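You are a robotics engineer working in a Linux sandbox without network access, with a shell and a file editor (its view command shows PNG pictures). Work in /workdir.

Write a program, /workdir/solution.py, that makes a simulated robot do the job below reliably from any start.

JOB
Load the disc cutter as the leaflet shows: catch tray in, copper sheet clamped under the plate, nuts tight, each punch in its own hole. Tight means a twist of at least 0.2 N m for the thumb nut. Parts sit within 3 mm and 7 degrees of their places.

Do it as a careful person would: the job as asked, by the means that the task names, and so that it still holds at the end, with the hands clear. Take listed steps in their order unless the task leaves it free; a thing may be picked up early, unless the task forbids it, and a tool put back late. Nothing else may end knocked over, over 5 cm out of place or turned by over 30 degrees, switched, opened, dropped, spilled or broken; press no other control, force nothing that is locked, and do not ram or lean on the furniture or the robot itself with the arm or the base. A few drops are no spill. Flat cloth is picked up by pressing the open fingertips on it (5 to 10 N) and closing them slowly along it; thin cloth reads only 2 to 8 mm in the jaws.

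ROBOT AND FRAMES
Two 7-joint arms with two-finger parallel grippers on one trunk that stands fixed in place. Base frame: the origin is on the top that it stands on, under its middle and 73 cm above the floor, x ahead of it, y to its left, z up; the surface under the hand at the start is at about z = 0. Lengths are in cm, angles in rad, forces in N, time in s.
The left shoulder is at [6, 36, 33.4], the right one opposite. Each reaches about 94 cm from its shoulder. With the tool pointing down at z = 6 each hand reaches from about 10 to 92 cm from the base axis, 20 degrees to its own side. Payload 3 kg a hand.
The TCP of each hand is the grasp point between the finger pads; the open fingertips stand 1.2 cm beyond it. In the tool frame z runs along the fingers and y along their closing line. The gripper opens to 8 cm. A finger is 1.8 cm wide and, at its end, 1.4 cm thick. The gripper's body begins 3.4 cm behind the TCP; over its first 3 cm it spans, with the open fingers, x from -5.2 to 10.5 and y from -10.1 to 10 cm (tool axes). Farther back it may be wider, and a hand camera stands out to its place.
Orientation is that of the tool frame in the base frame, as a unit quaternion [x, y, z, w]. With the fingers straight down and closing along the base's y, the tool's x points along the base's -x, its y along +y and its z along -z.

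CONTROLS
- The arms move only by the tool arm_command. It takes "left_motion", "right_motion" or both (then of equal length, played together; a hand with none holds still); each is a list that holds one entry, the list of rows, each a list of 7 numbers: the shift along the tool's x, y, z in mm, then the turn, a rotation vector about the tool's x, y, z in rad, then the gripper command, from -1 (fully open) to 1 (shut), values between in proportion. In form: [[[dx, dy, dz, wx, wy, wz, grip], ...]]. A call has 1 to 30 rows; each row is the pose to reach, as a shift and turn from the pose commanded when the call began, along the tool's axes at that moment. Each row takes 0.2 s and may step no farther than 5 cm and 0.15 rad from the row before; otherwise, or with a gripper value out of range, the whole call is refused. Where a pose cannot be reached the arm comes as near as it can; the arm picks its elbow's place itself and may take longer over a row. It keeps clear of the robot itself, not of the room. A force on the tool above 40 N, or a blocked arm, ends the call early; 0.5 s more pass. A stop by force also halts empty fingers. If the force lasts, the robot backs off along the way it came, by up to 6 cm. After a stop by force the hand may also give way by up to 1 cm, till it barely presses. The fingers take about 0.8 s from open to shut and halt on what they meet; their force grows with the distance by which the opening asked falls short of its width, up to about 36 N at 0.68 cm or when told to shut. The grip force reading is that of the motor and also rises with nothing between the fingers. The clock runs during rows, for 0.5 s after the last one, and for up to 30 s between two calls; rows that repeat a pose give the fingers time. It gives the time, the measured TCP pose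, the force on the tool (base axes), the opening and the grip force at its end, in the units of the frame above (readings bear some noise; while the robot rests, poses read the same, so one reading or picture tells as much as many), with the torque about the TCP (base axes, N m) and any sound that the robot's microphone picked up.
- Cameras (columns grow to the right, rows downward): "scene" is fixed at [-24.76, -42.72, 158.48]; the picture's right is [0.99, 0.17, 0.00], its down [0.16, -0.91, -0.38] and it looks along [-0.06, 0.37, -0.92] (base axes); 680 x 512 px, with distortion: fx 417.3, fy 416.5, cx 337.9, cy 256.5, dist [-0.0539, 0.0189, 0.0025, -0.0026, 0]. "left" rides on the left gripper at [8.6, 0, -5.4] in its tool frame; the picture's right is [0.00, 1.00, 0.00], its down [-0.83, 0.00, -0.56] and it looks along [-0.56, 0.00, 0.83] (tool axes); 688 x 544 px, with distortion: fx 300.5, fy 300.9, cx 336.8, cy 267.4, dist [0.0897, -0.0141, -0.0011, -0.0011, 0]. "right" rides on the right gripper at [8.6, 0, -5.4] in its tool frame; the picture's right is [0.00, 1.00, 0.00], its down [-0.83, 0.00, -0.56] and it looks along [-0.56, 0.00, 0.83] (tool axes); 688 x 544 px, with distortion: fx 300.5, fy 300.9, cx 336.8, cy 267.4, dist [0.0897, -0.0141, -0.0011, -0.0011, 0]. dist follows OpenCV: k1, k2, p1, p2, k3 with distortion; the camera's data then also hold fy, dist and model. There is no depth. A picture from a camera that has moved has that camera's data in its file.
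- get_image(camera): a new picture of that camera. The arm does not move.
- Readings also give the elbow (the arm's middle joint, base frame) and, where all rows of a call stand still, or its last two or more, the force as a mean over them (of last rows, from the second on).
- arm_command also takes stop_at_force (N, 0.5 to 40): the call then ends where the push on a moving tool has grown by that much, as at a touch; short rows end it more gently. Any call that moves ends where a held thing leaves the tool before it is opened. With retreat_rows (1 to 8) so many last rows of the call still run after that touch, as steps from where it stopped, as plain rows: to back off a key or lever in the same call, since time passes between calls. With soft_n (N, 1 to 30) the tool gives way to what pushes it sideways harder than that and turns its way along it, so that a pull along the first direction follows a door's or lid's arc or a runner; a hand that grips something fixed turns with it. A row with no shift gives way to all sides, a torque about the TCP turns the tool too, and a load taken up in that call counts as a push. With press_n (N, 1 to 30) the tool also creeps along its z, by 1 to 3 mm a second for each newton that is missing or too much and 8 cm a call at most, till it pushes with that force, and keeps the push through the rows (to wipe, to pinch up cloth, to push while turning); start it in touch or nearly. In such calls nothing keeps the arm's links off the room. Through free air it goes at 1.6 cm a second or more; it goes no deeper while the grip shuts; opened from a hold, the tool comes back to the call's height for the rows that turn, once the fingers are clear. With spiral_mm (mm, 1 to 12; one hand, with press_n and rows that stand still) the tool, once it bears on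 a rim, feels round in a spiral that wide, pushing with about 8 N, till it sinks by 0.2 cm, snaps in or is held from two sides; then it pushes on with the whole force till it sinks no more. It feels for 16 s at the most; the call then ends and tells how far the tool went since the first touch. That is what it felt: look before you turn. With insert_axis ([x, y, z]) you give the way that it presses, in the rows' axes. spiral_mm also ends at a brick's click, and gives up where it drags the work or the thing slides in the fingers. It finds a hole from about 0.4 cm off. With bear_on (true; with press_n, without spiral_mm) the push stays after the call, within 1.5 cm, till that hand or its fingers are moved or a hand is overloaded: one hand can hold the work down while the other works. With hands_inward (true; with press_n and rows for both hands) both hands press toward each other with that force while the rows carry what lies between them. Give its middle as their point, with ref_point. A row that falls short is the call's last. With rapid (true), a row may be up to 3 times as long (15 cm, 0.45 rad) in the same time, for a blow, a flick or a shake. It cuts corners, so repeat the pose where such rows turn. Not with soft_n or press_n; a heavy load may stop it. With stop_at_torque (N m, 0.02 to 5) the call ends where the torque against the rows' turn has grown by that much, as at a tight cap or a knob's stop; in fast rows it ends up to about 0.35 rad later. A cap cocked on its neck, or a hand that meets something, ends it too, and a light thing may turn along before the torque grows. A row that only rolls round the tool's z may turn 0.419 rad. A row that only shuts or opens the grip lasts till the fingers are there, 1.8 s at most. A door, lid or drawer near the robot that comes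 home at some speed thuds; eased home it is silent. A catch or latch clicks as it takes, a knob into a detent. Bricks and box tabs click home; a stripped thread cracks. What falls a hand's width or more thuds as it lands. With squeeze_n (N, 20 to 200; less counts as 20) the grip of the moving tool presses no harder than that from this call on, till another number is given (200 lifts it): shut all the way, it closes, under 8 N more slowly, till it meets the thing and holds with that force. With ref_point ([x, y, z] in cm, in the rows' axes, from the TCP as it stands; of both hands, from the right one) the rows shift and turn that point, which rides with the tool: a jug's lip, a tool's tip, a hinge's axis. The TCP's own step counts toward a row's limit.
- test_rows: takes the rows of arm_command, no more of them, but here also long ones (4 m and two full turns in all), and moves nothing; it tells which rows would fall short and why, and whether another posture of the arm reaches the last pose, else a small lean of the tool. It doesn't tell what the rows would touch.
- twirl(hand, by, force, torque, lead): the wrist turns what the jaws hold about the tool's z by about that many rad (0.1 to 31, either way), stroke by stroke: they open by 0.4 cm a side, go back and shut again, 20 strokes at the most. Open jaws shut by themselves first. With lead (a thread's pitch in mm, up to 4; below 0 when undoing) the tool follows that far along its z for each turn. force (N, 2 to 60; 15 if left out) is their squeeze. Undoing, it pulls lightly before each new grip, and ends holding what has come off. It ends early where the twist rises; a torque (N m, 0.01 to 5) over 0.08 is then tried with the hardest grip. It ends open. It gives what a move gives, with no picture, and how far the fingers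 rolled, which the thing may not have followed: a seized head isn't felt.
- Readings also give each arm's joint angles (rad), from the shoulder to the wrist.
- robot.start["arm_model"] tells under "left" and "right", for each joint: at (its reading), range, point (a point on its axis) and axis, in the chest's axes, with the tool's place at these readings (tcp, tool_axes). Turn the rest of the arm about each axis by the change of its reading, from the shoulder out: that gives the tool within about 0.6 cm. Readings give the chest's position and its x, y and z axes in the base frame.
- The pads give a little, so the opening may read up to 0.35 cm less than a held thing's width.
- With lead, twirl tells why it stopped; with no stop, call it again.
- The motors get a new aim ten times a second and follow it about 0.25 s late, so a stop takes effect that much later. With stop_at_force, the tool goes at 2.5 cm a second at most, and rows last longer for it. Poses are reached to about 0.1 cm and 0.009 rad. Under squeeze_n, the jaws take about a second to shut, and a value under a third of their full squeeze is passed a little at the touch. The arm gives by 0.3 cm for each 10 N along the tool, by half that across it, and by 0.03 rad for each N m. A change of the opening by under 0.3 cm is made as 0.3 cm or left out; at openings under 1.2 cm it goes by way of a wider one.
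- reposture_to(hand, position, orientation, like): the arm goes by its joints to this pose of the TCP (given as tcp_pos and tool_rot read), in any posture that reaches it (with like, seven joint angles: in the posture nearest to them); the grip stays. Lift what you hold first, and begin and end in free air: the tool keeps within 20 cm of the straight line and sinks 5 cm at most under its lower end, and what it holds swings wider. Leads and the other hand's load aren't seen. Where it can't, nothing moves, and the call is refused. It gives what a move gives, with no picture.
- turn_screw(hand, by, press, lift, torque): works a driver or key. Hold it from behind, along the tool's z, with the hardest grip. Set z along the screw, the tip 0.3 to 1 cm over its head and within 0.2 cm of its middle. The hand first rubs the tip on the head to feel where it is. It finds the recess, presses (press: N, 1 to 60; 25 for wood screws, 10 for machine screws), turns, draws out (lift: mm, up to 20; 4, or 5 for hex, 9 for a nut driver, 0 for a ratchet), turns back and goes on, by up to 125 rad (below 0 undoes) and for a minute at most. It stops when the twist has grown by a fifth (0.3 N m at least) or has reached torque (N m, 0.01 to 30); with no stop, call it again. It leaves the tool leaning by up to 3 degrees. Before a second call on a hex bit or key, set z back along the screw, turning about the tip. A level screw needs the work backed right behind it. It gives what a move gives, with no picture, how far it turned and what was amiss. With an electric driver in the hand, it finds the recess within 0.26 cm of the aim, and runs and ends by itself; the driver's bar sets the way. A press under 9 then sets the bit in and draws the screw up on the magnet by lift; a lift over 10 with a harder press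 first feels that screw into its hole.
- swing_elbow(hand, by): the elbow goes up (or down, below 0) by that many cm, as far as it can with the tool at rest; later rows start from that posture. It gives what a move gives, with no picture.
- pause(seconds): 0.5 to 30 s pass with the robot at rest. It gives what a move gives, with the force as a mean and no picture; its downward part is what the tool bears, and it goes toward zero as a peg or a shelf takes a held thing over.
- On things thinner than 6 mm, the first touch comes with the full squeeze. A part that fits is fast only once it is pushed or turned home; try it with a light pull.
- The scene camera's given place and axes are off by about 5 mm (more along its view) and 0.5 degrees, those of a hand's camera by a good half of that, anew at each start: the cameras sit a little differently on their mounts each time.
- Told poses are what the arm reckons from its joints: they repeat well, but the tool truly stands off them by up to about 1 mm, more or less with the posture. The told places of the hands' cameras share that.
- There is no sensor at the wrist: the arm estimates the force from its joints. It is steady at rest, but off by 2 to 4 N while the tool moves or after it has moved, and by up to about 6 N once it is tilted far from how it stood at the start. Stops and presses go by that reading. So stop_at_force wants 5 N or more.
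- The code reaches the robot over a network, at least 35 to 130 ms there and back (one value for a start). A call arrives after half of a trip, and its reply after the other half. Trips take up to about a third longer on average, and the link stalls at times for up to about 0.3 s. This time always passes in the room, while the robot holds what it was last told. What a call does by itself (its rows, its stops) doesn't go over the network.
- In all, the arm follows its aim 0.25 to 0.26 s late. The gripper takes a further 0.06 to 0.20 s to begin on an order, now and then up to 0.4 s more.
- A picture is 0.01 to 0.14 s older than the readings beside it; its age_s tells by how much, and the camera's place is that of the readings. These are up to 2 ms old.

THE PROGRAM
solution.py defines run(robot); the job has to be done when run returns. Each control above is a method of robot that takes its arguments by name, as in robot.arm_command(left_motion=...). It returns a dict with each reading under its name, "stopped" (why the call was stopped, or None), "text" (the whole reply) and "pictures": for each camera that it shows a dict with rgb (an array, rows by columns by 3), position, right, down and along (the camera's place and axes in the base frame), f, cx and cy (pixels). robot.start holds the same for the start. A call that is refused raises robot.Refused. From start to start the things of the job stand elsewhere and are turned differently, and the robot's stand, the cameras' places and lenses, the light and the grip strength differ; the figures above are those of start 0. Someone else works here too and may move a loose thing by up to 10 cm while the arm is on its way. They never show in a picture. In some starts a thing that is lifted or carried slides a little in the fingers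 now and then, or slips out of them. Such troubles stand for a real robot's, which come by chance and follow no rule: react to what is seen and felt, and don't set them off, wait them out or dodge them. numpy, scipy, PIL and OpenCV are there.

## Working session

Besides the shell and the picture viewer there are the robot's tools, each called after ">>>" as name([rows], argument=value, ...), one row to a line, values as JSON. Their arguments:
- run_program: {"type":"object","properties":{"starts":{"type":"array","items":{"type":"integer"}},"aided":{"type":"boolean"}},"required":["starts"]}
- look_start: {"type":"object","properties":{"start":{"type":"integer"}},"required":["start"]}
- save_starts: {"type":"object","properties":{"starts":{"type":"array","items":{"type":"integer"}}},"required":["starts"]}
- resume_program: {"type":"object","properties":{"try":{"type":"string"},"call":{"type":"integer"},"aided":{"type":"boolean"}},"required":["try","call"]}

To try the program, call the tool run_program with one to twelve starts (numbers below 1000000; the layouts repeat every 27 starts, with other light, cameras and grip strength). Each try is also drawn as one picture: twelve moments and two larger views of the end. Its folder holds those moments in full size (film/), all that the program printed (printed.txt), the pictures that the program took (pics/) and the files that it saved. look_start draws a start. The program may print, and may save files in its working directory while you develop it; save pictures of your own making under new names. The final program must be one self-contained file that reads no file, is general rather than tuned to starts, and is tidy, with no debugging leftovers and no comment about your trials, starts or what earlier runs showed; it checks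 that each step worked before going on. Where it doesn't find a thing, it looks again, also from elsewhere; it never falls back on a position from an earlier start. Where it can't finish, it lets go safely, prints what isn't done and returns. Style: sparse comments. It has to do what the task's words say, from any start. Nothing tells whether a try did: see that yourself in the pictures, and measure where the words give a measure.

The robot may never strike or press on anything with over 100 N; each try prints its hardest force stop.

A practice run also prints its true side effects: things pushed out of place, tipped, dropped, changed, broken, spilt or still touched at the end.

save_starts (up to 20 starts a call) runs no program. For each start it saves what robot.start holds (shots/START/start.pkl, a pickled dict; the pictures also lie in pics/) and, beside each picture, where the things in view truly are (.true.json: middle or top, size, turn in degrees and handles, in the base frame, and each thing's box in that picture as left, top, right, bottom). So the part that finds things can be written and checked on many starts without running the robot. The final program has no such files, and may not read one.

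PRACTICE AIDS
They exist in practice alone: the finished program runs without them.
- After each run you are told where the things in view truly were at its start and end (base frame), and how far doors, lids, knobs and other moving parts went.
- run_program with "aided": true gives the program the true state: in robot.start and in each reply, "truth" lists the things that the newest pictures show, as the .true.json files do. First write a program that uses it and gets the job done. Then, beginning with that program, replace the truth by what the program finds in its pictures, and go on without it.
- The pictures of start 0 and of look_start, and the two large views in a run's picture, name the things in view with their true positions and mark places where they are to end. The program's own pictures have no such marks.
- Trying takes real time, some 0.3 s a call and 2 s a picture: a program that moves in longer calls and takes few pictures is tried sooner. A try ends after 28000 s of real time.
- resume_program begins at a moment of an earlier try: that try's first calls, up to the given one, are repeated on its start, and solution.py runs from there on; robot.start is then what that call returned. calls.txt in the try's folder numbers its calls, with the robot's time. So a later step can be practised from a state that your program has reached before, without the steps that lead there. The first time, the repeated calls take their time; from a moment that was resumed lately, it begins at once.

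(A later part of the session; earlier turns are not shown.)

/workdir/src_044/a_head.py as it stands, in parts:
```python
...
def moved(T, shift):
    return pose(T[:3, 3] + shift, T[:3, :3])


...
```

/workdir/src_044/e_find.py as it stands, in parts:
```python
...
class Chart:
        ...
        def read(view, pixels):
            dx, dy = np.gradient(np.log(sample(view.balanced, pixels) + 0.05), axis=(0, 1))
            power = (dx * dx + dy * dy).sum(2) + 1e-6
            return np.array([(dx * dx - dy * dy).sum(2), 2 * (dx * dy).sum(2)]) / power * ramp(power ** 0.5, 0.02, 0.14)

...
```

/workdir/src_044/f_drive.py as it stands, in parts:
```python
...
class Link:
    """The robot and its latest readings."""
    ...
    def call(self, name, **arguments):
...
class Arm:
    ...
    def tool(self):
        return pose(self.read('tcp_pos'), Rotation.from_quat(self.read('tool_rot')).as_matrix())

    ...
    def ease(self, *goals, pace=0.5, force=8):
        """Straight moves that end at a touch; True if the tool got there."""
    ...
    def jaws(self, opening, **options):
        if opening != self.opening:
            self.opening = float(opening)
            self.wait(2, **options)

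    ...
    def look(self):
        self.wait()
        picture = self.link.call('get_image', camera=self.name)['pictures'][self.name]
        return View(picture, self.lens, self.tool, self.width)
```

View /workdir/v.png

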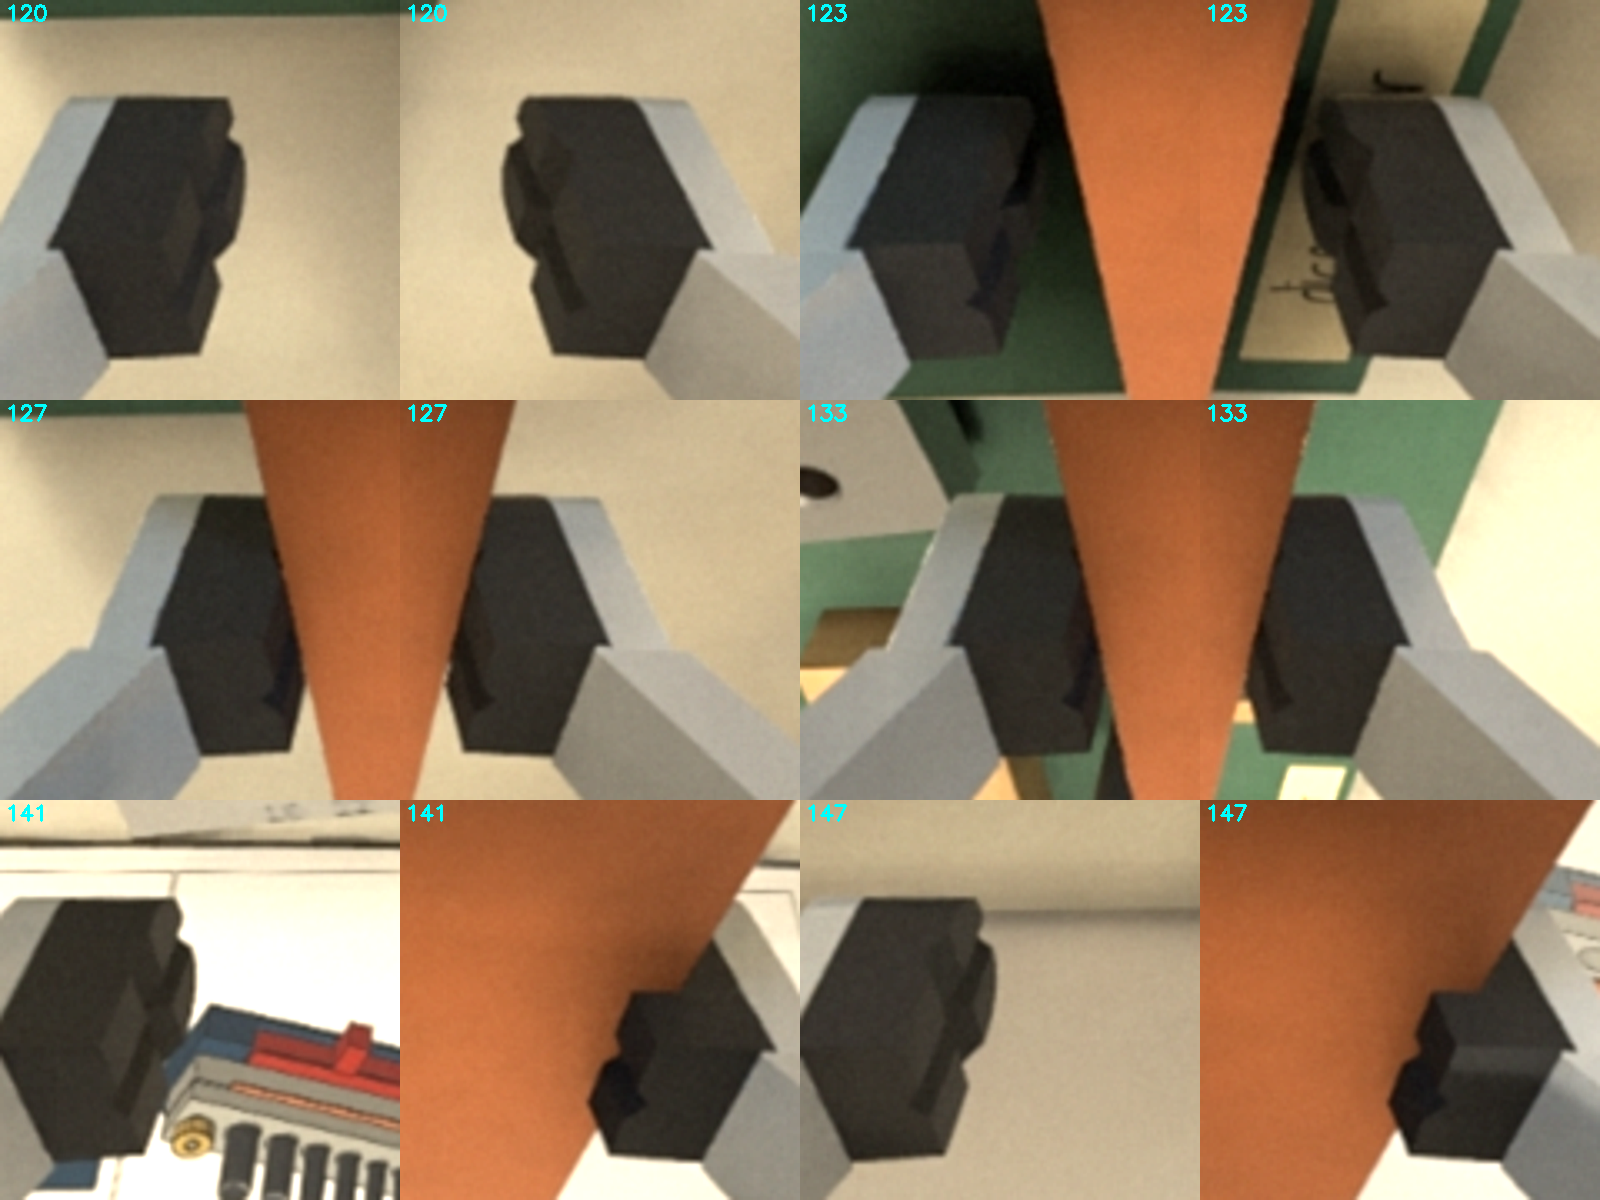

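```bash
cd /workdir; cat src/d_fit.py; sed -n 1,140p src/h_moves.py; cat dev.sh build.sh; cat mkstate.py; sed -n 60,135p lib.py
```

```text
# ---------------------------------------------------------------- fitting shapes to pictures

LEVEL = (1.0, 1.0, 0.01, 0.03, 0.03, 3)
LOOSE = (1.0, 1.0, 0.5, 8, 8, 6)
FALLEN = (2.0, 2.0, 2.0, 20, 20, 15)
HOMING = (9, 6, 4, 3, 2)


def strokes(corners, step=0.3):
    """Samples along a closed line, each as a point and a second one just beyond it."""
    closed = np.concatenate([corners, corners[:1]])
    run = np.r_[0, np.cumsum(np.linalg.norm(np.diff(closed, axis=0), axis=1))]
    at = np.linspace(0, run[-1], max(14, round(run[-1] / step)), endpoint=False)[:, None] + [0.05, 0.06]
    return np.stack([np.interp(at, run, coordinate) for coordinate in closed.T], -1)


def circle(radius, z, y=0.0):
    angles = np.linspace(0, 2 * np.pi, 32, endpoint=False)
    return np.c_[radius * np.cos(angles), y + radius * np.sin(angles), np.full(32, z)]


def rectangle(x0, x1, y0, y1, z):
    return np.array([(x0, y0, z), (x1, y0, z), (x1, y1, z), (x0, y1, z)], float)


class Shape:
    """A thing's solids, the convex bodies whose outline shows in its tint, and the edges marked on it."""

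    def __init__(self, blocks, bodies=(), marks=(), tint=None, step=0.3):
        self.blocks, self.tint = blocks, tint
        self.bodies = [np.concatenate(body) for body in bodies]
        self.marks = np.concatenate([strokes(mark, step) for mark in marks] + [np.zeros((0, 2, 3))])
        self.points = np.concatenate([block.surface() for block in blocks])
        self.middle = (self.points.min(0) + self.points.max(0)) / 2

    def solids(self, T):
        return [block.placed(T) for block in self.blocks]

    def outline(self, T, view):
        camera = inverse(view.camera()) @ T

        def flat(points):
            local = apply(camera, points)
            return (view.focal * local[:, :2] / np.maximum(local[:, 2:], 0.5)).astype(np.float32)

        rims = [body[cv2.convexHull(flat(body), returnPoints=False)[:, 0]] for body in self.bodies]
        found = [np.zeros((0, 2, 3))]
        for rim in rims:
            edges = strokes(rim, 0.25)
            for other in (flat(other) for other in rims if other is not rim):
                edges = edges[[cv2.pointPolygonTest(other, p, True) < -1 for p in flat(edges[:, 0]).tolist()]]
            found.append(edges)
        return np.concatenate(found)

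    def edges(self, T, view, others=()):
        """The samples of its edges that the view shows, in its own frame, and which lie on the outline."""
        outline = self.outline(T, view)
        edges = np.concatenate([outline, self.marks])
        outer = np.arange(len(edges)) < len(outline)
        points = apply(T, edges[:, 0])
        seen = view.shows(view.project(points))
        raised = points + 0.1 * np.sign(edges[:, 0, 2:] - 0.5) * T[:3, 2]
        seen[~outer] &= ~hidden(raised[~outer], view.eye, self.solids(T))
        seen &= ~hidden(points, view.eye, others)
        return edges[seen], outer[seen]


def nearest_edges(view, edges, outer, tint, reach):
    """For each sample: the best edge within reach across it, the normal, its offset in pixels and its weight."""
    pixels = view.project(edges)
    along = unit(pixels[:, 1] - pixels[:, 0])
    normal = along[:, ::-1] * [1, -1]
    step = 0.5 if reach < 9 else 1.0
    offsets = np.arange(-reach - 2, reach + 2.01, step)
    line = pixels[:, :1] + offsets[:, None] * normal[:, None]
    profile = sum(sample(view.balanced, line + k * along[:, None]) for k in (-1, 0, 1)) / 3
    change = np.linalg.norm(np.gradient(profile, step, axis=1), axis=2) / np.sqrt(profile.mean(2) + 0.05)
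    fitting = view.shows(line).astype(float)
    if tint:
        inside = sample(view.tint(tint), line - 2.5 * normal[:, None])
        outside = sample(view.tint(tint), line + 2.5 * normal[:, None])
        fitting *= np.where(outer[:, None], 0.3 + 0.7 * ramp(inside - outside, -0.1, 0.4), 1)
    peak = (change >= np.roll(change, 1, 1)) & (change >= np.roll(change, -1, 1)) & (np.abs(offsets) <= reach)
    merit = peak * fitting * np.sqrt(change) * (1 - 0.5 * (offsets / reach) ** 2)
    best = np.clip(merit.argmax(1), 1, len(offsets) - 2)
    rows = np.arange(len(best))
    a, b, c = (change[rows, best + k] for k in (-1, 0, 1))
    offset = offsets[best] + step * np.clip(0.5 * (a - c) / np.minimum(a - 2 * b + c, -1e-6), -0.5, 0.5)
    weight = (peak * fitting)[rows, best] * ramp(b, 2 * view.noise, 5 * view.noise + 0.01)
    return pixels[:, 0] + offset[:, None] * normal, normal, offset, weight


def agreement(shape, T, views, others=()):
    """The share of the shape's visible edges that the pictures bear out, and how many samples are visible."""
    total, count = 0.0, 0
    for view in views:
        edges, outer = shape.edges(T, view, others)
        if len(edges) > 3:
            _, _, offset, weight = nearest_edges(view, apply(T, edges), outer, shape.tint, 2)
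            total, count = total + (weight * np.exp(-(offset / 1.3) ** 2)).sum(), count + len(edges)
    return total / max(count, 1), count


def fit(shape, T, views, spread, reaches=(6, 3, 2), others=(), frame=None, lens=None):
    """The pose near T whose edges match the views.

    spread gives the likely shift (cm) and turn (degrees) along the frame's axes, by default upright ones at the
    shape's middle. With a lens, the mount of its camera is corrected as well.
    """
    frame = pose(apply(T, shape.middle)) if frame is None else frame
    sigma = np.r_[spread[:3], np.radians(spread[3:]), [0.3] * 3 + [0.006] * 3 if lens else []]
    x = np.r_[np.zeros(6), lens.mount if lens else []]
    local = inverse(frame) @ T

    def posed(x):
        return frame @ twisted(x) @ local

    for reach in reaches:
        found = []
        for view in views:
            edges, outer = shape.edges(posed(x), view, others)
            if len(edges) > 3:
                nearness = np.clip(28 / np.linalg.norm(view.eye - frame[:3, 3]), 1, 1 + max(reach - 2, 0) / 4)
                found.append((view, edges[:, 0],
                              *nearest_edges(view, apply(posed(x), edges), outer, shape.tint, round(reach * nearness))))
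        if not found:
            break

        def misses(x):
            at, mount = posed(x), x[6:] if lens else None
            return np.concatenate([((view.project(apply(at, points), mount) - pixels) * normal).sum(1)
                                   for view, points, pixels, normal, _, _ in found])

        trust, miss = np.concatenate([f[-1] for f in found]), misses(x)
        slope = np.stack([(misses(x + 1e-3 * step) - miss) / 1e-3 for step in np.diag(sigma)], 1)
        change = np.zeros(len(x))
        for scale in np.linspace(reach, max(0.5, reach / 4), 6):
            weight = trust / (1 + ((miss + slope @ change) / scale) ** 2) / (4 * scale ** 2)
            change = -np.linalg.solve(slope.T * weight @ slope + np.eye(len(x)), slope.T * weight @ miss + x / sigma)
        x = x + change * sigma
        if lens:
            lens.mount = x[6:]
    return posed(x)


def fit_in_jaws(shape, taken, last, view, others):
    """The agreement and pose of a held thing: it is as it was taken or last seen, has sunk, or has slid some other way."""
    frame = view.tool @ pose(axes=swing_onto(Z, -view.tool[2, :3] * [1, 0, 1]))
    known = [(0, last)] if all(np.less(apart(taken, last), (0.15, 2))) else [(0.04, last), (0, taken)]
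    trials = [(doubt, T, pose(), (0.06, 0.05, 0.04, 0.3, 1.5, 0.3), (4, 3, 2)) for doubt, T in known]
    trials += [(doubt + 0.1, T, pose(z * Z), (0.08, 0.05, 0.8, 0.3, 1.5, 0.3), HOMING) for doubt, T in known for z in (0, 0.7, 1.5)]
    trials += [(0.25, last, pose(x * X, turn(Y, tilt)), (0.8, 0.05, 0.8, 0.5, 15, 0.5), HOMING)
               for x, tilt in ((0, 0), (0.7, 0), (-0.7, 0), (0, 15), (0, -15))]
    fits = [fit(shape, frame @ slide @ inverse(frame) @ T, [view], spread, reaches, others, frame)
            for _, T, slide, spread, reaches in trials]
    share, count = np.array([agreement(shape, T, [view], others) for T in fits]).T
    scores = share * np.minimum(count / max(0.8 * count[0], 20), 1)
    best = np.argmax(scores - [trial[0] for trial in trials])
    return scores[best], fits[best]


def hole_marks(z):
    return [circle(size / 2 + 0.015, z, y) for size, y in HOLE_Y.items()]


def cuboid(x0, x1, y0, y1, z0, z1, bevel=0.0):
    layers = [(z0, 1, 1), (z1, 1, 1), (z0 + bevel, 1, 0), (z0 + bevel, 0, 1), (z1 - bevel, 1, 0), (z1 - bevel, 0, 1)]
    return [rectangle(x0 + a * bevel, x1 - a * bevel, y0 + b * bevel, y1 - b * bevel, z)
            for z, a, b in layers[:6 if bevel else 2]]


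def punch_shape(size):
    r = size / 2
    body = [circle(r - 0.01, 0), circle(r - 0.01, PUNCH_LENGTH - 0.35), circle(r - 0.15, PUNCH_LENGTH)]
    return Shape([rod(pose(), r, 0, PUNCH_LENGTH)], [body], tint='black')


CUTTER = Shape(
    [block(-2.2, 2.2, -10, 10, 3.2, DIE_TOP), block(3.4, 4, -7, 7, BOARD_TOP, 3.2),
     block(-4, 4, 7, 10.4, BOARD_TOP, 3.2), block(-4, 4, -10.4, -7, BOARD_TOP, 3.2),
     rod(pose(STUD_Y * Y), 0.4, DIE_TOP, STUD_TOP), rod(pose(-STUD_Y * Y), 0.4, DIE_TOP, STUD_TOP)],
    [[circle(0.4, DIE_TOP, y), circle(0.4, STUD_TOP - 0.08, y), circle(0.32, STUD_TOP, y)] for y in (STUD_Y, -STUD_Y)],
    [rectangle(-2.2, 2.2, -10, 10, DIE_TOP), *hole_marks(DIE_TOP)])
BOARD = Shape([block(-10, 14, -28, 28, 0, BOARD_TOP)], [[rectangle(-10, 14, -28, 28, BOARD_TOP)]], tint='green')
RACKS = [block(8.2, 11.85, 13.2, 26.9, 0, 2.3), block(8.2, 11.85, -26.9, -13.2, 0, 2.3)]
BATTEN_TOP = (10.5, 0, 1.7)
BATTENS = [block(7.9, 13.1, y - 0.4, y + 0.4, 0, 1.7) for y in (-6.9, 6.9)]
BATTENS += [block(-6.2, -3.0, y - 0.4, y + 0.4, 0, 2.1) for y in (15, 25)]
CARD = pose((0, 0, 0.5), turn(Y, 30))
LEAFLET = Shape([Solid(CARD, (0, -21, 0), (14, 21, 30))], step=0.6,
                marks=[apply(CARD, rectangle(0, 30, -21, 21, 0)[:, ::-1])])
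TRAY = Shape([block(-3.3, 3.3, -6.6, 6.6, 0, 1.6), block(-6, -3.3, -0.8, 0.8, 0, 1.8)],
             [cuboid(-3.3, 3.3, -6.6, 6.6, 0, 1.6, 0.12), cuboid(-6, -3, -0.8, 0.8, 0, 1.8, 0.12)], tint='red')
SHEET = Shape([block(-2.7, 2.7, -7.5, 7.5, 0, 0.1)], [cuboid(-2.7, 2.7, -7.5, 7.5, 0, 0.1)], tint='copper')
PLATE = Shape([block(-2.1, 2.1, -10, 10, 0, 1.2)], [cuboid(-2.1, 2.1, -10, 10, 0, 1.2)],
              [rectangle(-2.1, 2.1, -10, 10, 1.2), *hole_marks(1.1), circle(0.42, 1.1, STUD_Y), circle(0.42, 1.1, -STUD_Y)])
NUT = Shape([rod(pose(), 1.3, 0.4, 1.5), rod(pose(), 0.73, 0, 0.4)],
            [[circle(1.22, 0.42), circle(1.3, 0.5), circle(1.3, 1.44), circle(1.24, 1.5)], [circle(0.73, 0), circle(0.73, 0.5)]],
            [circle(0.43, 1.5), circle(0.43, 0), circle(0.73, 0)], 'brass', 0.2)
COLLAR = Shape(NUT.blocks, marks=[circle(0.73, 0), circle(0.73, 0.39)], step=0.2)
PUNCHES = {size: punch_shape(size) for size in HOLE_Y}
# What shows only on the upper side: the tray's rim and the plate's numbers.
TOPS = {TRAY: Shape(TRAY.blocks, marks=[rectangle(-2.98, 2.98, -6.28, 6.28, 1.6)]),
        PLATE: Shape(PLATE.blocks, marks=[rectangle(-1.85, -1.55, y + side, y + side + 0.01, 1.2)
                                          for y in HOLE_Y.values() for side in (-0.25, 0.25)])}


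# ---------------------------------------------------------------- choosing grips and moves

class Grip:
    """The tool's pose in a part's frame.

    The open jaws may come to another pose, the approach, and draw the part over as they shut. A grip that is
    askew serves only to set the part down again. With a relay, the other hand takes the part over by that grip.
    """

    def __init__(self, tool, width, cost=0.0, play=1.6, approach=None, squeeze=40, askew=False, relay=None):
        self.tool, self.width, self.cost, self.opening = tool, width, cost, min(width + play, 8)
        self.approach = tool if approach is None else approach
        self.squeeze, self.askew, self.relay = squeeze, askew, relay


def tool_at(point, yaw, lean, back=0.0, shift=0.0):
    return pose(point, tool_axes(yaw, lean)) @ pose((shift, 0, -back))


def lowest(lean):
    """The least height of the TCP over a surface."""
    return FINGERTIP * math.cos(math.radians(lean)) + 0.9 * abs(math.sin(math.radians(lean))) + 0.22


def tray_grips():
    grips = [Grip(tool_at((TAB_X, 0, lowest(lean) + rise), yaw, lean), 1.6, abs(lean) / 20 + 2 * rise + yaw / 600)
             for yaw in (0, 180) for lean in (0, 15, -15, 30, -30) for rise in (0, 0.5)]
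    grips += [Grip(tool_at((0, y, lowest(lean) + rise), yaw, lean), 6.6, 3 + abs(lean) / 20 + 2 * rise, 1.4, squeeze=20)
              for y in (2.5, -2.5) for yaw in (90, -90) for lean in (0, 20, -20) for rise in (0, 0.5)]
    walls = [(0, 6.45, 0), (0, -6.45, 0)] + [(x, y, 90) for x in (3.15, -3.15) for y in (3, -3)]
    return grips + [Grip(tool_at((x, y, lowest(lean) + 0.3), yaw + about, lean), WALL, 5 + abs(lean) / 20, squeeze=20, askew=True)
                    for x, y, yaw in walls for about in (0, 180) for lean in (0, 25, -25)]


def sheet_grips():
    return [Grip(tool_at((0, y, lowest(lean) - 1.1 + rise), yaw, lean), 5.4, abs(y) / 5 + abs(lean) / 15 + 3 * rise, squeeze=20)
            for y in (0, 2, -2, 4, -4, 6, -6) for yaw in (90, -90) for lean in (0, 15, -15) for rise in (0, 0.35, 0.6)]


def plate_grips():
    """The plate is heavy, and would swing down in a grip far from its middle."""
    holds = [(0, 0)] + [(side * y, -side * lean) for side in (1, -1) for y, lean in ((1.2, 0), (1.2, 20), (2.4, 20))]
    sideways = [(0, 1.4)] + [(side * aside, 0.6 + 2 * aside) for side in (1, -1) for aside in (0.2, 0.45, 0.8, 1.2)]
    grips = []
    for (y, lean), yaw, rise, (aside, play), roll in itertools.product(holds, (90, -90), (0.03, 0.35), sideways, (0, 7, -7, 13, -13)):
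        if not (roll and lean):
            tool = tool_at((0, y, lowest(lean) + rise - abs(roll) / 50), yaw, lean * yaw / 90)
            approach = pose(PLATE.middle, turn(Y, roll)) @ pose(aside * X - PLATE.middle) @ tool if aside or roll else None
            cost = abs(y) + abs(lean) / 12 + 2 * rise + 0.3 * (aside != 0) + abs(aside) + (roll != 0) + abs(roll) / 10
            grips.append(Grip(tool, 4.2, cost, play + abs(roll) / 80, approach, askew=roll != 0))
    return grips


def relay_for(part, held):
    """The grip by which the other hand can take over a part that is held so, or None."""
    yaw = math.degrees(math.atan2(-held.tool[0, 1], held.tool[1, 1]))
    if part.size:
        grips = top_grips(part.size, yaw) + top_grips(part.size, yaw + 180)
    elif part.shape is NUT:
        grips = [Grip(tool_at((0, 0, 1.5), yaw + 90, 0), 2 * NUT_RADIUS)]
    else:
        grips = [copy.copy(grip) for grip in plain_grips(part)
                 if not grip.askew and grip.approach is grip.tool and grip.tool[:3, 0] @ held.tool[:3, 0] > -0.3]
    giver = [solid.placed(held.tool) for solid in BODY_BLOCKS]
    giver += finger_solids(held.tool, held.width) + finger_solids(held.tool, held.width + 1.4)
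    for grip in sorted(grips, key=lambda grip: grip.cost):
        taker = apply(grip.tool, np.concatenate([hand_points(grip.opening), finger_points(grip.width)]))
        if gap(taker, giver) > (0.35 if part.shape is NUT else 0.55):
            return grip
    return None


def nut_grips():
    """A nut on its rim is let go half upright, and falls the rest of the way."""
    width, holds = 2 * NUT_RADIUS, ((0.42, 0, 1.6), (0.7, 0, 1.0), (0.6, 0.45, 1.0), (0.6, -0.45, 1.0), (1.2, 0, 1.0))
    grips = [Grip(tool_at((0, 0, 1.0), 0, lean, back, shift), width, abs(lean) / 20 + 3 * (back - 0.42) + 2 * abs(shift), play)
             for lean in (0, 15, -15, 30, -30, 45, -45, 60, 70) for back, shift, play in holds]
    for (lean, leaning), back in itertools.product(((90, 42), (70, 30), (-72, -22)), (0.5, 0.9)):
        grips.append(Grip(tool_at((0, 0, 1.0), 0, leaning, back + 0.4), width, 5 + back + (lean < 0), 1.2,
                          tool_at((0, 0, 1.0), 0, lean, back), askew=True))
    for slant, roll in itertools.product((0, 35, -35), (90, -90)):
        by_faces = pose(axes=turn(Z, slant)) @ tool_at((0, 0, NUT_HEIGHT / 2), 0, 90, 0.65) @ pose(axes=turn(Z, roll))
        grips.append(Grip(by_faces, NUT_HEIGHT, 8 + abs(slant) / 20, 1.2, askew=True))
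    return grips


def top_grips(size, yaw=0):
    return [Grip(tool_at((0, 0, z), yaw, lean), size, abs(lean) / 15 + 2 * (z - 4.3), play)
            for lean in (0, 15, -15, 30, -30) for z, play in ((4.3, 1.6), (4.8, 1.0))]


def rescue_grips(size):
    """A punch that lies in a tight spot can be taken by its ends or aslant, to be laid where there is more room."""
    ground = inverse(pose((0, -PUNCH_LENGTH / 2, size / 2), np.array([Z, X, Y]).T))
    grips = []
    for yaw, lean, rise in itertools.product((0, 180), (0, 20, -20), (0, size / 4)):
        cost, height = 6 + abs(lean) / 20 + 2 * rise, lowest(lean) + rise
        for shift in (0, 0.6, -0.6):
            grips.append(Grip(ground @ tool_at((shift, 0, height), yaw, lean), PUNCH_LENGTH, cost + abs(shift), 1.0, askew=True))
        for slant in (20, -20, 40, -40, 60, -60) * (lean == 0):
            play = (size + 2 * math.sin(math.radians(abs(slant)))) / math.cos(math.radians(slant)) - size + 0.7
            tool, approach = (ground @ tool_at((0, 0, height), yaw + 90 + angle, 0) for angle in (0, slant))
            grips.append(Grip(tool, size, cost + 1 + abs(slant) / 30, play, approach, askew=True))
    return grips


def lying_grips(size):
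    return [Grip(tool_at((0, 0, z), 0, lean, max(0.1, lowest(90 - abs(lean)) - size / 2)), size,
                 3 + abs(abs(lean) - 90) / 30 + abs(z - 1.8) / 2, 1.2)
            for lean in (-90, 90, -75, 75, -105, 105, -120) for z in (1.45, 2.0, 1.0, 2.8, 3.7)]


def underside_grips(part):
    """Grips for a part that lies upside down."""
    flip = overturned(part.shape, pose())
    if part.shape is NUT:
        return [Grip(flip @ tool_at((0, 0, 0.55), 0, lean, back), 2 * NUT_RADIUS, 4 + abs(lean) / 20 + 2 * back, 1.2)
                for lean in (0, 15, -15, 30) for back in (0.9, 1.15, 1.6)]
    return [Grip(flip @ grip.tool, grip.width, grip.cost + 4, grip.opening - grip.width, flip @ grip.approach, grip.squeeze, True)
            for grip in plain_grips(part) if part.shape in TOPS and grip.width > WALL]


@functools.cache
def plain_grips(part):
    if part.size:
        return top_grips(part.size) + lying_grips(part.size) + rescue_grips(part.size)
    return {TRAY: tray_grips, SHEET: sheet_grips, PLATE: plate_grips, NUT: nut_grips}[part.shape]()


@functools.cache
def grips_for(part):
    """The ways to hold a part, the safest first."""
    passed = lying_grips(part.size) if part.size else underside_grips(part)
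    for grip in passed:
        grip.relay = relay_for(part, grip)
        grip.cost += grip.relay.cost if grip.relay else 0
    grips = [grip for grip in plain_grips(part) + [grip for grip in passed if grip.relay]
             if grip.width == WALL or gap(apply(grip.approach, hand_points(grip.opening)), part.shape.blocks) > 0.1]
#!/bin/bash
cd /workdir; ./build.sh src/*.py z_debug.py "$@"; python3 -m pyflakes solution.py 2>/dev/null | head; python3 -c "import ast;ast.parse(open('solution.py').read())"
#!/bin/bash
cat "$@" > /workdir/solution.py
# mkstate.py RUN N [done indices] -> state.pkl
import sys,pickle,glob
P=pickle.load(open(glob.glob(f'runs/{sys.argv[1]}')[0]+'/views.pkl','rb')); ms={m['n']:m for m in P['views']}
st=dict(ms[int(sys.argv[2])]['state']); L={m['hand']:(m['mount'],m['white']) for m in P['views']}; old=pickle.load(open('state.pkl','rb'))['lenses']; st['lenses']=[L.get('left',old[0]),L.get('right',old[1])]
st['parts']=[(T,d or str(i) in sys.argv[3:]) for i,(T,d) in enumerate(st['parts'])]; print([int(d) for _,d in st['parts']])
pickle.dump(st,open('state.pkl','wb'))
        if not ts: continue
        t = min(ts, key=lambda t: np.linalg.norm(p.middle - t['centre'])); e = p.middle - t['centre']
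        dt = tilt_of(p.T) - t['tilt']; dy = 0
        if p.shape in (TRAY, PLATE, SHEET): dy = (heading(p.T) - t['yaw'] - 90 + 180) % 360 - 180
        if p.shape is SHEET: dy = (dy + 90) % 180 - 90
        bad = np.linalg.norm(e) > 0.3 or abs(dt) > 4 or abs(dy) > 2
        if bad or not quiet: out.append(f"{'BAD ' if bad else ''}{p.name} e{e.round(2).tolist()} tilt {tilt_of(p.T):.0f}/{t['tilt']} dy {dy:.1f} s{getattr(p, 'score', 0):.2f}")
        elif p.size and t['tilt'] > 45: out.append(f'{p.name} top->{p.T[:2, 2].round(1).tolist()} at x{(p.middle - bench.board[:3, 3])[0]:.0f}')
    return out
class FakeRobot:
    class Refused(Exception): pass
    def __init__(s): s.start = pickle.load(open('/workdir/shots/13/start.pkl', 'rb'))
def job_from(state):
    j = Job(FakeRobot()); b = j.bench
    b.board, b.leaflet, b.cutter.T = state['board'], state['leaflet'], state['cutter']; b.cloth = [Solid(T, -h, h) for T, h in state['cloth']]
    for p, (T, d) in zip(b.parts, state['parts']): p.T, p.done = T, d
    b.sheet.home = b.sheet.T
    return j
def lean_of(T): return f'y{math.degrees(math.atan2(-T[1, 0], -T[0, 0])):.0f} l{math.degrees(math.asin(np.clip(T[2, 0], -1, 1))):.0f}'
def dry(j, verbose=True):
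    b = j.bench; out = []
    def carry_out(m):
        t = time.time() - j.t0
        if verbose or not m.final or m.cost > 3.5 or t > 8: out.append(f"{m.part.name} {m.arm.name[0]} {'' if m.final else 'ASIDE' + str((m.place.T[:3, 3] - b.board[:3, 3]).round().tolist()) + ' T%d' % tilt_of(m.place.T)} {'RELAY ' + lean_of(m.grip.relay.tool) + str(m.grip.relay.tool[2, 3]) + ('' if j.chooser.meeting(m.arm, m.part, m.grip, m.grip.relay) else ' NOMEET') if m.grip.relay else ''}{'ASKEW' * m.grip.askew} g{m.grip.approach[:3, 3].round(1).tolist()} c{m.grip.cost:.1f}+{m.pick.cost:.1f}+{m.place.cost:.1f} {lean_of(m.pick.T @ m.grip.tool)}>{lean_of(m.place.T @ (m.grip.relay or m.grip).tool)} {t:.0f}s")
        m.part.T, m.part.done = m.place.T, m.final; j.t0 = time.time()
    j.drag = lambda p: out.append('DRAG ' + str([(e.T[4, :3, 3] - e.T[2, :3, 3]).round(1).tolist() for e, a in j.chooser.drag_ends(p)]))
    j.carry_out = carry_out; [setattr(n, 'twist', 1) for n in b.nuts]; j.t0 = time.time()
    try:
        for _ in range(30):
            if not j.step(): break
        else: out.append('LOOP')
    except Trouble as e: out.append(f'TROUBLE {e} {time.time() - j.t0:.0f}s')
    return out
def why(j, part, n=6, grips=None):
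    b = j.bench; rows = []
    loose = [o for o in b.parts if o is not part and o.T is not None and not o.done]
    for g in grips or grips_for(part):
        for T in likenesses(part, part.T):
            tools = np.array([T @ g.approach @ pose(-k * Z) for k in (HOVER, 3, 0)])
            if tools[0, 2, 2] > -0.15: continue
            body, fing = carried(tools, HAND_BODY).reshape(-1, 3), carried(tools, finger_points(g.opening)).reshape(-1, 3)
            th = b.things(part, *loose)
            c = dict(tb=gap(body, th) - .3, tf=gap(fing, th) - .12, sb=gap(body, b.supports()) - .3, sf=gap(fing, b.supports()) - .1, rb=gap(body, b.room()) - .3, rf=gap(fing, b.room()) - .4, trunk=min(gap(body, b.trunk), gap(fing, b.trunk)) - .7)
            for o in loose: c[o.name] = float(room_beside(tools, g.opening, o.solids()).min())
            rows.append((min(v for k, v in c.items() if ' ' not in k), c, g, tools))
    rows.sort(key=lambda r: -r[0])
    for m, c, g, tools in rows[:n]:
        w = [round(float(Planner(a, a.other, REST, b, [part] + loose).postures(tools[None])[1][0]), 1) for a in (j.left, j.right)]
        print('   ', lean_of(tools[0]), 'grip', g.tool[:3, 3].round(2), (inverse(g.tool) @ g.approach)[1, 2:].round(2), {k: round(float(v), 2) for k, v in c.items() if v < 0.3}, 'ik L/R', w)
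def run_views(run):
    """Views of a dev run, each with .m (meta); lenses as they were at the end."""
    import json
    from PIL import Image
    d = glob.glob(f'/workdir/runs/{run}')[0]; P = pickle.load(open(d + '/views.pkl', 'rb')); lenses = {h: Lens() for h in HANDS}; out = {}
    for m in P['views']: lenses[m['hand']].mount, lenses[m['hand']].white = m['mount'], m['white']
    files = sorted((f for f in glob.glob(d + '/pics/*.png') if not f.split('/')[-1].startswith('000')), key=lambda f: int(f.split('/')[-1].split('_')[0]))[-len(P['views']):]
    class Lazy(dict):
        def __missing__(s, n):
            m = s.meta[n]; f = files[list(s.meta).index(n)][:-4]; assert m['hand'] in f
            pic = json.load(open(f + '.json')); pic['rgb'] = np.array(Image.open(f + '.png').convert('RGB'))
            v = View(pic, lenses[m['hand']], m['tool'], m['width']); v.m, v.n = m, n; s[n] = v; return v
    out = Lazy(); out.meta = {m['n']: m for m in P['views']}; out.start = P['start']; out.lenses = lenses
    return out
def job_at(V, n):
    FakeRobot.__init__ = lambda s: setattr(s, 'start', dict(V.start))
    m = V.meta[n]; j = job_from(m['state'])
    for a, q in zip((j.left, j.right), m['joints']):
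        j.link.reading[a.name + '_joint angles'] = q; T = a.chain.forward(np.array(q)[None])[0][0]
        j.link.reading[a.name + '_tcp_pos'], j.link.reading[a.name + '_tool_rot'] = T[:3, 3], Rotation.from_matrix(T[:3, :3]).as_quat()
        a.lens = V.lenses[a.name]
    return j
```

```bash
cd /workdir; cat > y1.py <<'E'


def run(robot):
    link = Link(robot)
    arm = Arm(link, 'right')
    def say(t):
        print(t, arm.tool[:3, 3].round(2), 'w', arm.width, 'F', arm.read('contact_force'), 'T', arm.read('ft_torque'), link.reading.get('right_finger_force'), link.reading.get('stopped'))
    print(robot.start['text'][:900])
    say('start')
    arm.opening = 0.0
    arm.look(); say('look')
    arm.jaws(6.4); say('open')
    arm.look()
    base = arm.tool
    for d in (0.3, 0.6):
        ok = arm.ease(moved(base, -d * Z), pace=0.1, force=7); say(f'dip {d} {ok}')
        arm.look()
    arm.ease(moved(base, 3 * Z), pace=0.3); say('up')
    arm.look()
E
./build.sh src/*.py y1.py
```

```text
(no output)
```

>>> resume_program(try="044_start272", call=135)

```text
start 272: the program ran to its end; ended at 233 s after 14 calls; force stops 0; side effects: none; picture: runs/045_start272/film.png
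truly, at the start (base frame, cm): catch tray middle [23.6, -19.3, 1.8], turned -33.0 degrees; copper sheet middle [29.0, 29.1, 2.2], turned -90.0 degrees; guide plate middle [44.0, 7.5, 2.3], turned 97.0 degrees; ten millimetre punch middle [43.6, 29.1, 3.5], turned -90.0 degrees; twelve millimetre punch middle [43.6, -6.3, 3.5], turned -90.0 degrees; sixteen millimetre punch middle [38.9, 26.4, 3.5], turned -138.0 degrees; twenty-two millimetre punch middle [59.7, 31.8, 2.6], turned -50.0 degrees; thumb nut middle [53.0, 38.9, 0.8], turned 87.0 degrees; thumb nut middle [26.2, 5.8, 1.7], turned 160.0 degrees; leaflet middle [60.2, 7.5, 13.3], turned -92.0 degrees; disc cutter base middle [33.6, 9.1, 4.5], turned -90.0 degrees; green work board middle [35.6, 9.1, 1.2], turned -90.0 degrees; blue cloth middle [45.1, -36.9, 1.6], its own corners [[49.8, -46.9, 0.5], [44.6, -37.2, 0.1], [36.0, -25.8, 0.1], [51.8, -38.8, 0.1]], 26% lying open
truly, at the end (base frame, cm): catch tray middle [32.3, 9.1, 2.2], turned -90.0 degrees; copper sheet middle [33.7, 9.1, 5.2], turned -90.0 degrees; guide plate middle [44.0, 7.5, 2.3], turned 97.0 degrees; ten millimetre punch middle [43.6, 29.1, 3.5], turned -90.0 degrees; twelve millimetre punch middle [43.6, -6.3, 3.5], turned -90.0 degrees; sixteen millimetre punch middle [38.9, 26.4, 3.5], turned -138.0 degrees; twenty-two millimetre punch middle [59.7, 31.8, 2.6], turned -50.0 degrees; thumb nut middle [53.0, 38.9, 0.8], turned 87.0 degrees; disc cutter base middle [33.6, 9.1, 4.5], turned -90.0 degrees; green work board middle [35.6, 9.1, 1.2], turned -90.0 degrees; leaflet middle [60.2, 7.5, 13.3], turned -92.0 degrees
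time_s: 221.0
left_tcp_pos: [44.63, 38.37, 59.15]
left_tool_rot: [0.263, 0.951, -0.035, -0.158]
left_contact_force: [-0.1, 0.4, 1.3]
left_ft_torque: [0.21, 0.01, -0.08]
left_width: 7.99
left_finger_force: 0.1
left_joint angles: [0.414, -0.25, -0.37, 1.604, -0.096, 2.094, -0.506]
left_elbow: [6.9, 38.92, 65.9]
right_tcp_pos: [33.74, 11.18, 5.46]
right_tool_rot: [0.708, -0.706, 0.0, 0.0]
right_contact_force: [-0.1, 0.0, -0.8]
right_ft_torque: [-0.1, -0.02, 0.05]
right_width: 5.34
right_finger_force: 19.0
right_joint angles: [0.752, 0.508, 0.262, 2.206, -0.291, 0.457, -0.326]
right_elbow: [20.91, -19.21, 57.09]
right joints allow a turn about the tool's z of: [3.142, -3.84]
chest position: [0.0, -0.01, 33.41]
chest axes: [[1.0, 0.0, 0.0], [0.0, 1.0, 0.0], [0.0, 0.0, 1.0]]
start [33.74 11.18  5.46] w 5.34 F [-0.1  0.  -0.8] T [-0.1  -0.02  0.05] 19.0 None
look [33.73 11.18  5.46] w 5.34 F [ 0.  -0.1 -0.8] T [-0.09 -0.02  0.05] 18.4 None
open [33.73 11.18  5.46] w 6.43 F [-0.1 -0.1  0. ] T [-0.11 -0.03  0.05] 0.0 None
dip 0.3 True [33.72 11.19  5.13] w 6.43 F [-0.6  0.2  0.6] T [-0.21 -0.08  0.02] 0.1 None
dip 0.6 True [33.67 11.13  4.87] w 6.43 F [-0.4  0.   0.4] T [-0.15 -0.07  0.03] 0.0 None
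up [33.7  11.15  8.41] w 6.43 F [ 0.6  0.2 -0.5] T [-0.12  0.03 -0.01] 0.0 None
```

```bash
cd /workdir; cat > y1.py <<'E'


def run(robot):
    link = Link(robot)
    arm = Arm(link, 'right')
    def say(t):
        print(t, arm.tool[:3, 3].round(2), 'w', arm.width, 'F', arm.read('contact_force'), 'T', arm.read('ft_torque'), link.reading.get('right_finger_force'), link.reading.get('stopped'))
    def truth():
        r = link.call('get_image', camera='right')
        print([(t['centre'], t.get('yaw'), t.get('tilt')) for t in r.get('truth', []) if 'sheet' in t['name']])
    say('start')
    arm.opening = 6.4
    truth()
    base = arm.tool
    for d in (0.3, 0.6, 0.9):
        ok = arm.ease(moved(base, -d * Z), pace=0.1, force=7); say(f'dip {d} {ok}')
        truth()
    arm.ease(moved(base, 3 * Z), pace=0.3); say('up')
    truth()
E
./build.sh src/*.py y1.py
```

```text
(no output)
```

>>> resume_program(try="044_start272", call=136, aided=true)

```text
start 272: the program ran to its end; ended at 233 s after 11 calls; force stops 0; side effects: cutter sheet is still touched; picture: runs/046_start272/film.png
truly, at the start (base frame, cm): catch tray middle [23.6, -19.3, 1.8], turned -33.0 degrees; copper sheet middle [29.0, 29.1, 2.2], turned -90.0 degrees; guide plate middle [44.0, 7.5, 2.3], turned 97.0 degrees; ten millimetre punch middle [43.6, 29.1, 3.5], turned -90.0 degrees; twelve millimetre punch middle [43.6, -6.3, 3.5], turned -90.0 degrees; sixteen millimetre punch middle [38.9, 26.4, 3.5], turned -138.0 degrees; twenty-two millimetre punch middle [59.7, 31.8, 2.6], turned -50.0 degrees; thumb nut middle [53.0, 38.9, 0.8], turned 87.0 degrees; thumb nut middle [26.2, 5.8, 1.7], turned 160.0 degrees; leaflet middle [60.2, 7.5, 13.3], turned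 -92.0 degrees; disc cutter base middle [33.6, 9.1, 4.5], turned -90.0 degrees; green work board middle [35.6, 9.1, 1.2], turned -90.0 degrees; blue cloth middle [45.1, -36.9, 1.6], its own corners [[49.8, -46.9, 0.5], [44.6, -37.2, 0.1], [36.0, -25.8, 0.1], [51.8, -38.8, 0.1]], 26% lying open
truly, at the end (base frame, cm): catch tray middle [32.3, 9.1, 2.2], turned -90.0 degrees; copper sheet middle [32.7, 9.1, 8.2], turned -95.0 degrees; guide plate middle [44.0, 7.5, 2.3], turned 97.0 degrees; ten millimetre punch middle [43.6, 29.1, 3.5], turned -90.0 degrees; twelve millimetre punch middle [43.6, -6.3, 3.5], turned -90.0 degrees; fourteen millimetre punch middle [40.9, -14.8, 3.5], turned -109.0 degrees; sixteen millimetre punch middle [38.9, 26.4, 3.5], turned -138.0 degrees; nineteen millimetre punch middle [36.4, -12.8, 3.5], turned -61.0 degrees; twenty-two millimetre punch middle [59.7, 31.8, 2.6], turned -50.0 degrees; thumb nut middle [53.0, 38.9, 0.8], turned 87.0 degrees; thumb nut middle [12.2, 13.6, 0.8], turned 141.0 degrees; disc cutter base middle [33.6, 9.1, 4.5], turned -90.0 degrees; green work board middle [35.6, 9.1, 1.2], turned -90.0 degrees; leaflet middle [60.2, 7.5, 13.3], turned -92.0 degrees
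start [33.74 11.17  5.43] w 6.43 F [-0.1  0.2 -0.9] T [-0.12 -0.03  0.08] 0.0 None
[([32.7, 9.1, 5.4], -95.0, 0)]
dip 0.3 True [33.72 11.17  5.23] w 6.43 F [ 0.4 -0.3  1. ] T [0.   0.04 0.05] 0.0 None
[([32.7, 9.1, 5.2], -95.0, 0)]
dip 0.6 False [33.74 11.18  5.22] w 6.43 F [-0.2 -0.8  1.3] T [-0.05  0.05  0.05] 0.1 stopped in row 5 (right hand): the force on the tool changed by as much as was asked; the commanded pose now lies on the row's line, as far along as the tool got
[([32.7, 9.1, 5.2], -95.0, 0)]
dip 0.9 False [33.76 11.21  5.22] w 6.43 F [-0.3 -0.5  0.9] T [-0.06  0.    0.01] 0.0 stopped in row 4 (right hand): the force on the tool changed by as much as was asked; the commanded pose now lies on the row's line, as far along as the tool got
[([32.7, 9.1, 5.2], -95.0, 0)]
up [33.76 11.15  8.32] w 6.43 F [-0.9  0.3 -1. ] T [-0.11 -0.03 -0.1 ] 0.0 None
[([32.7, 9.1, 8.2], -95.0, 1)]
```

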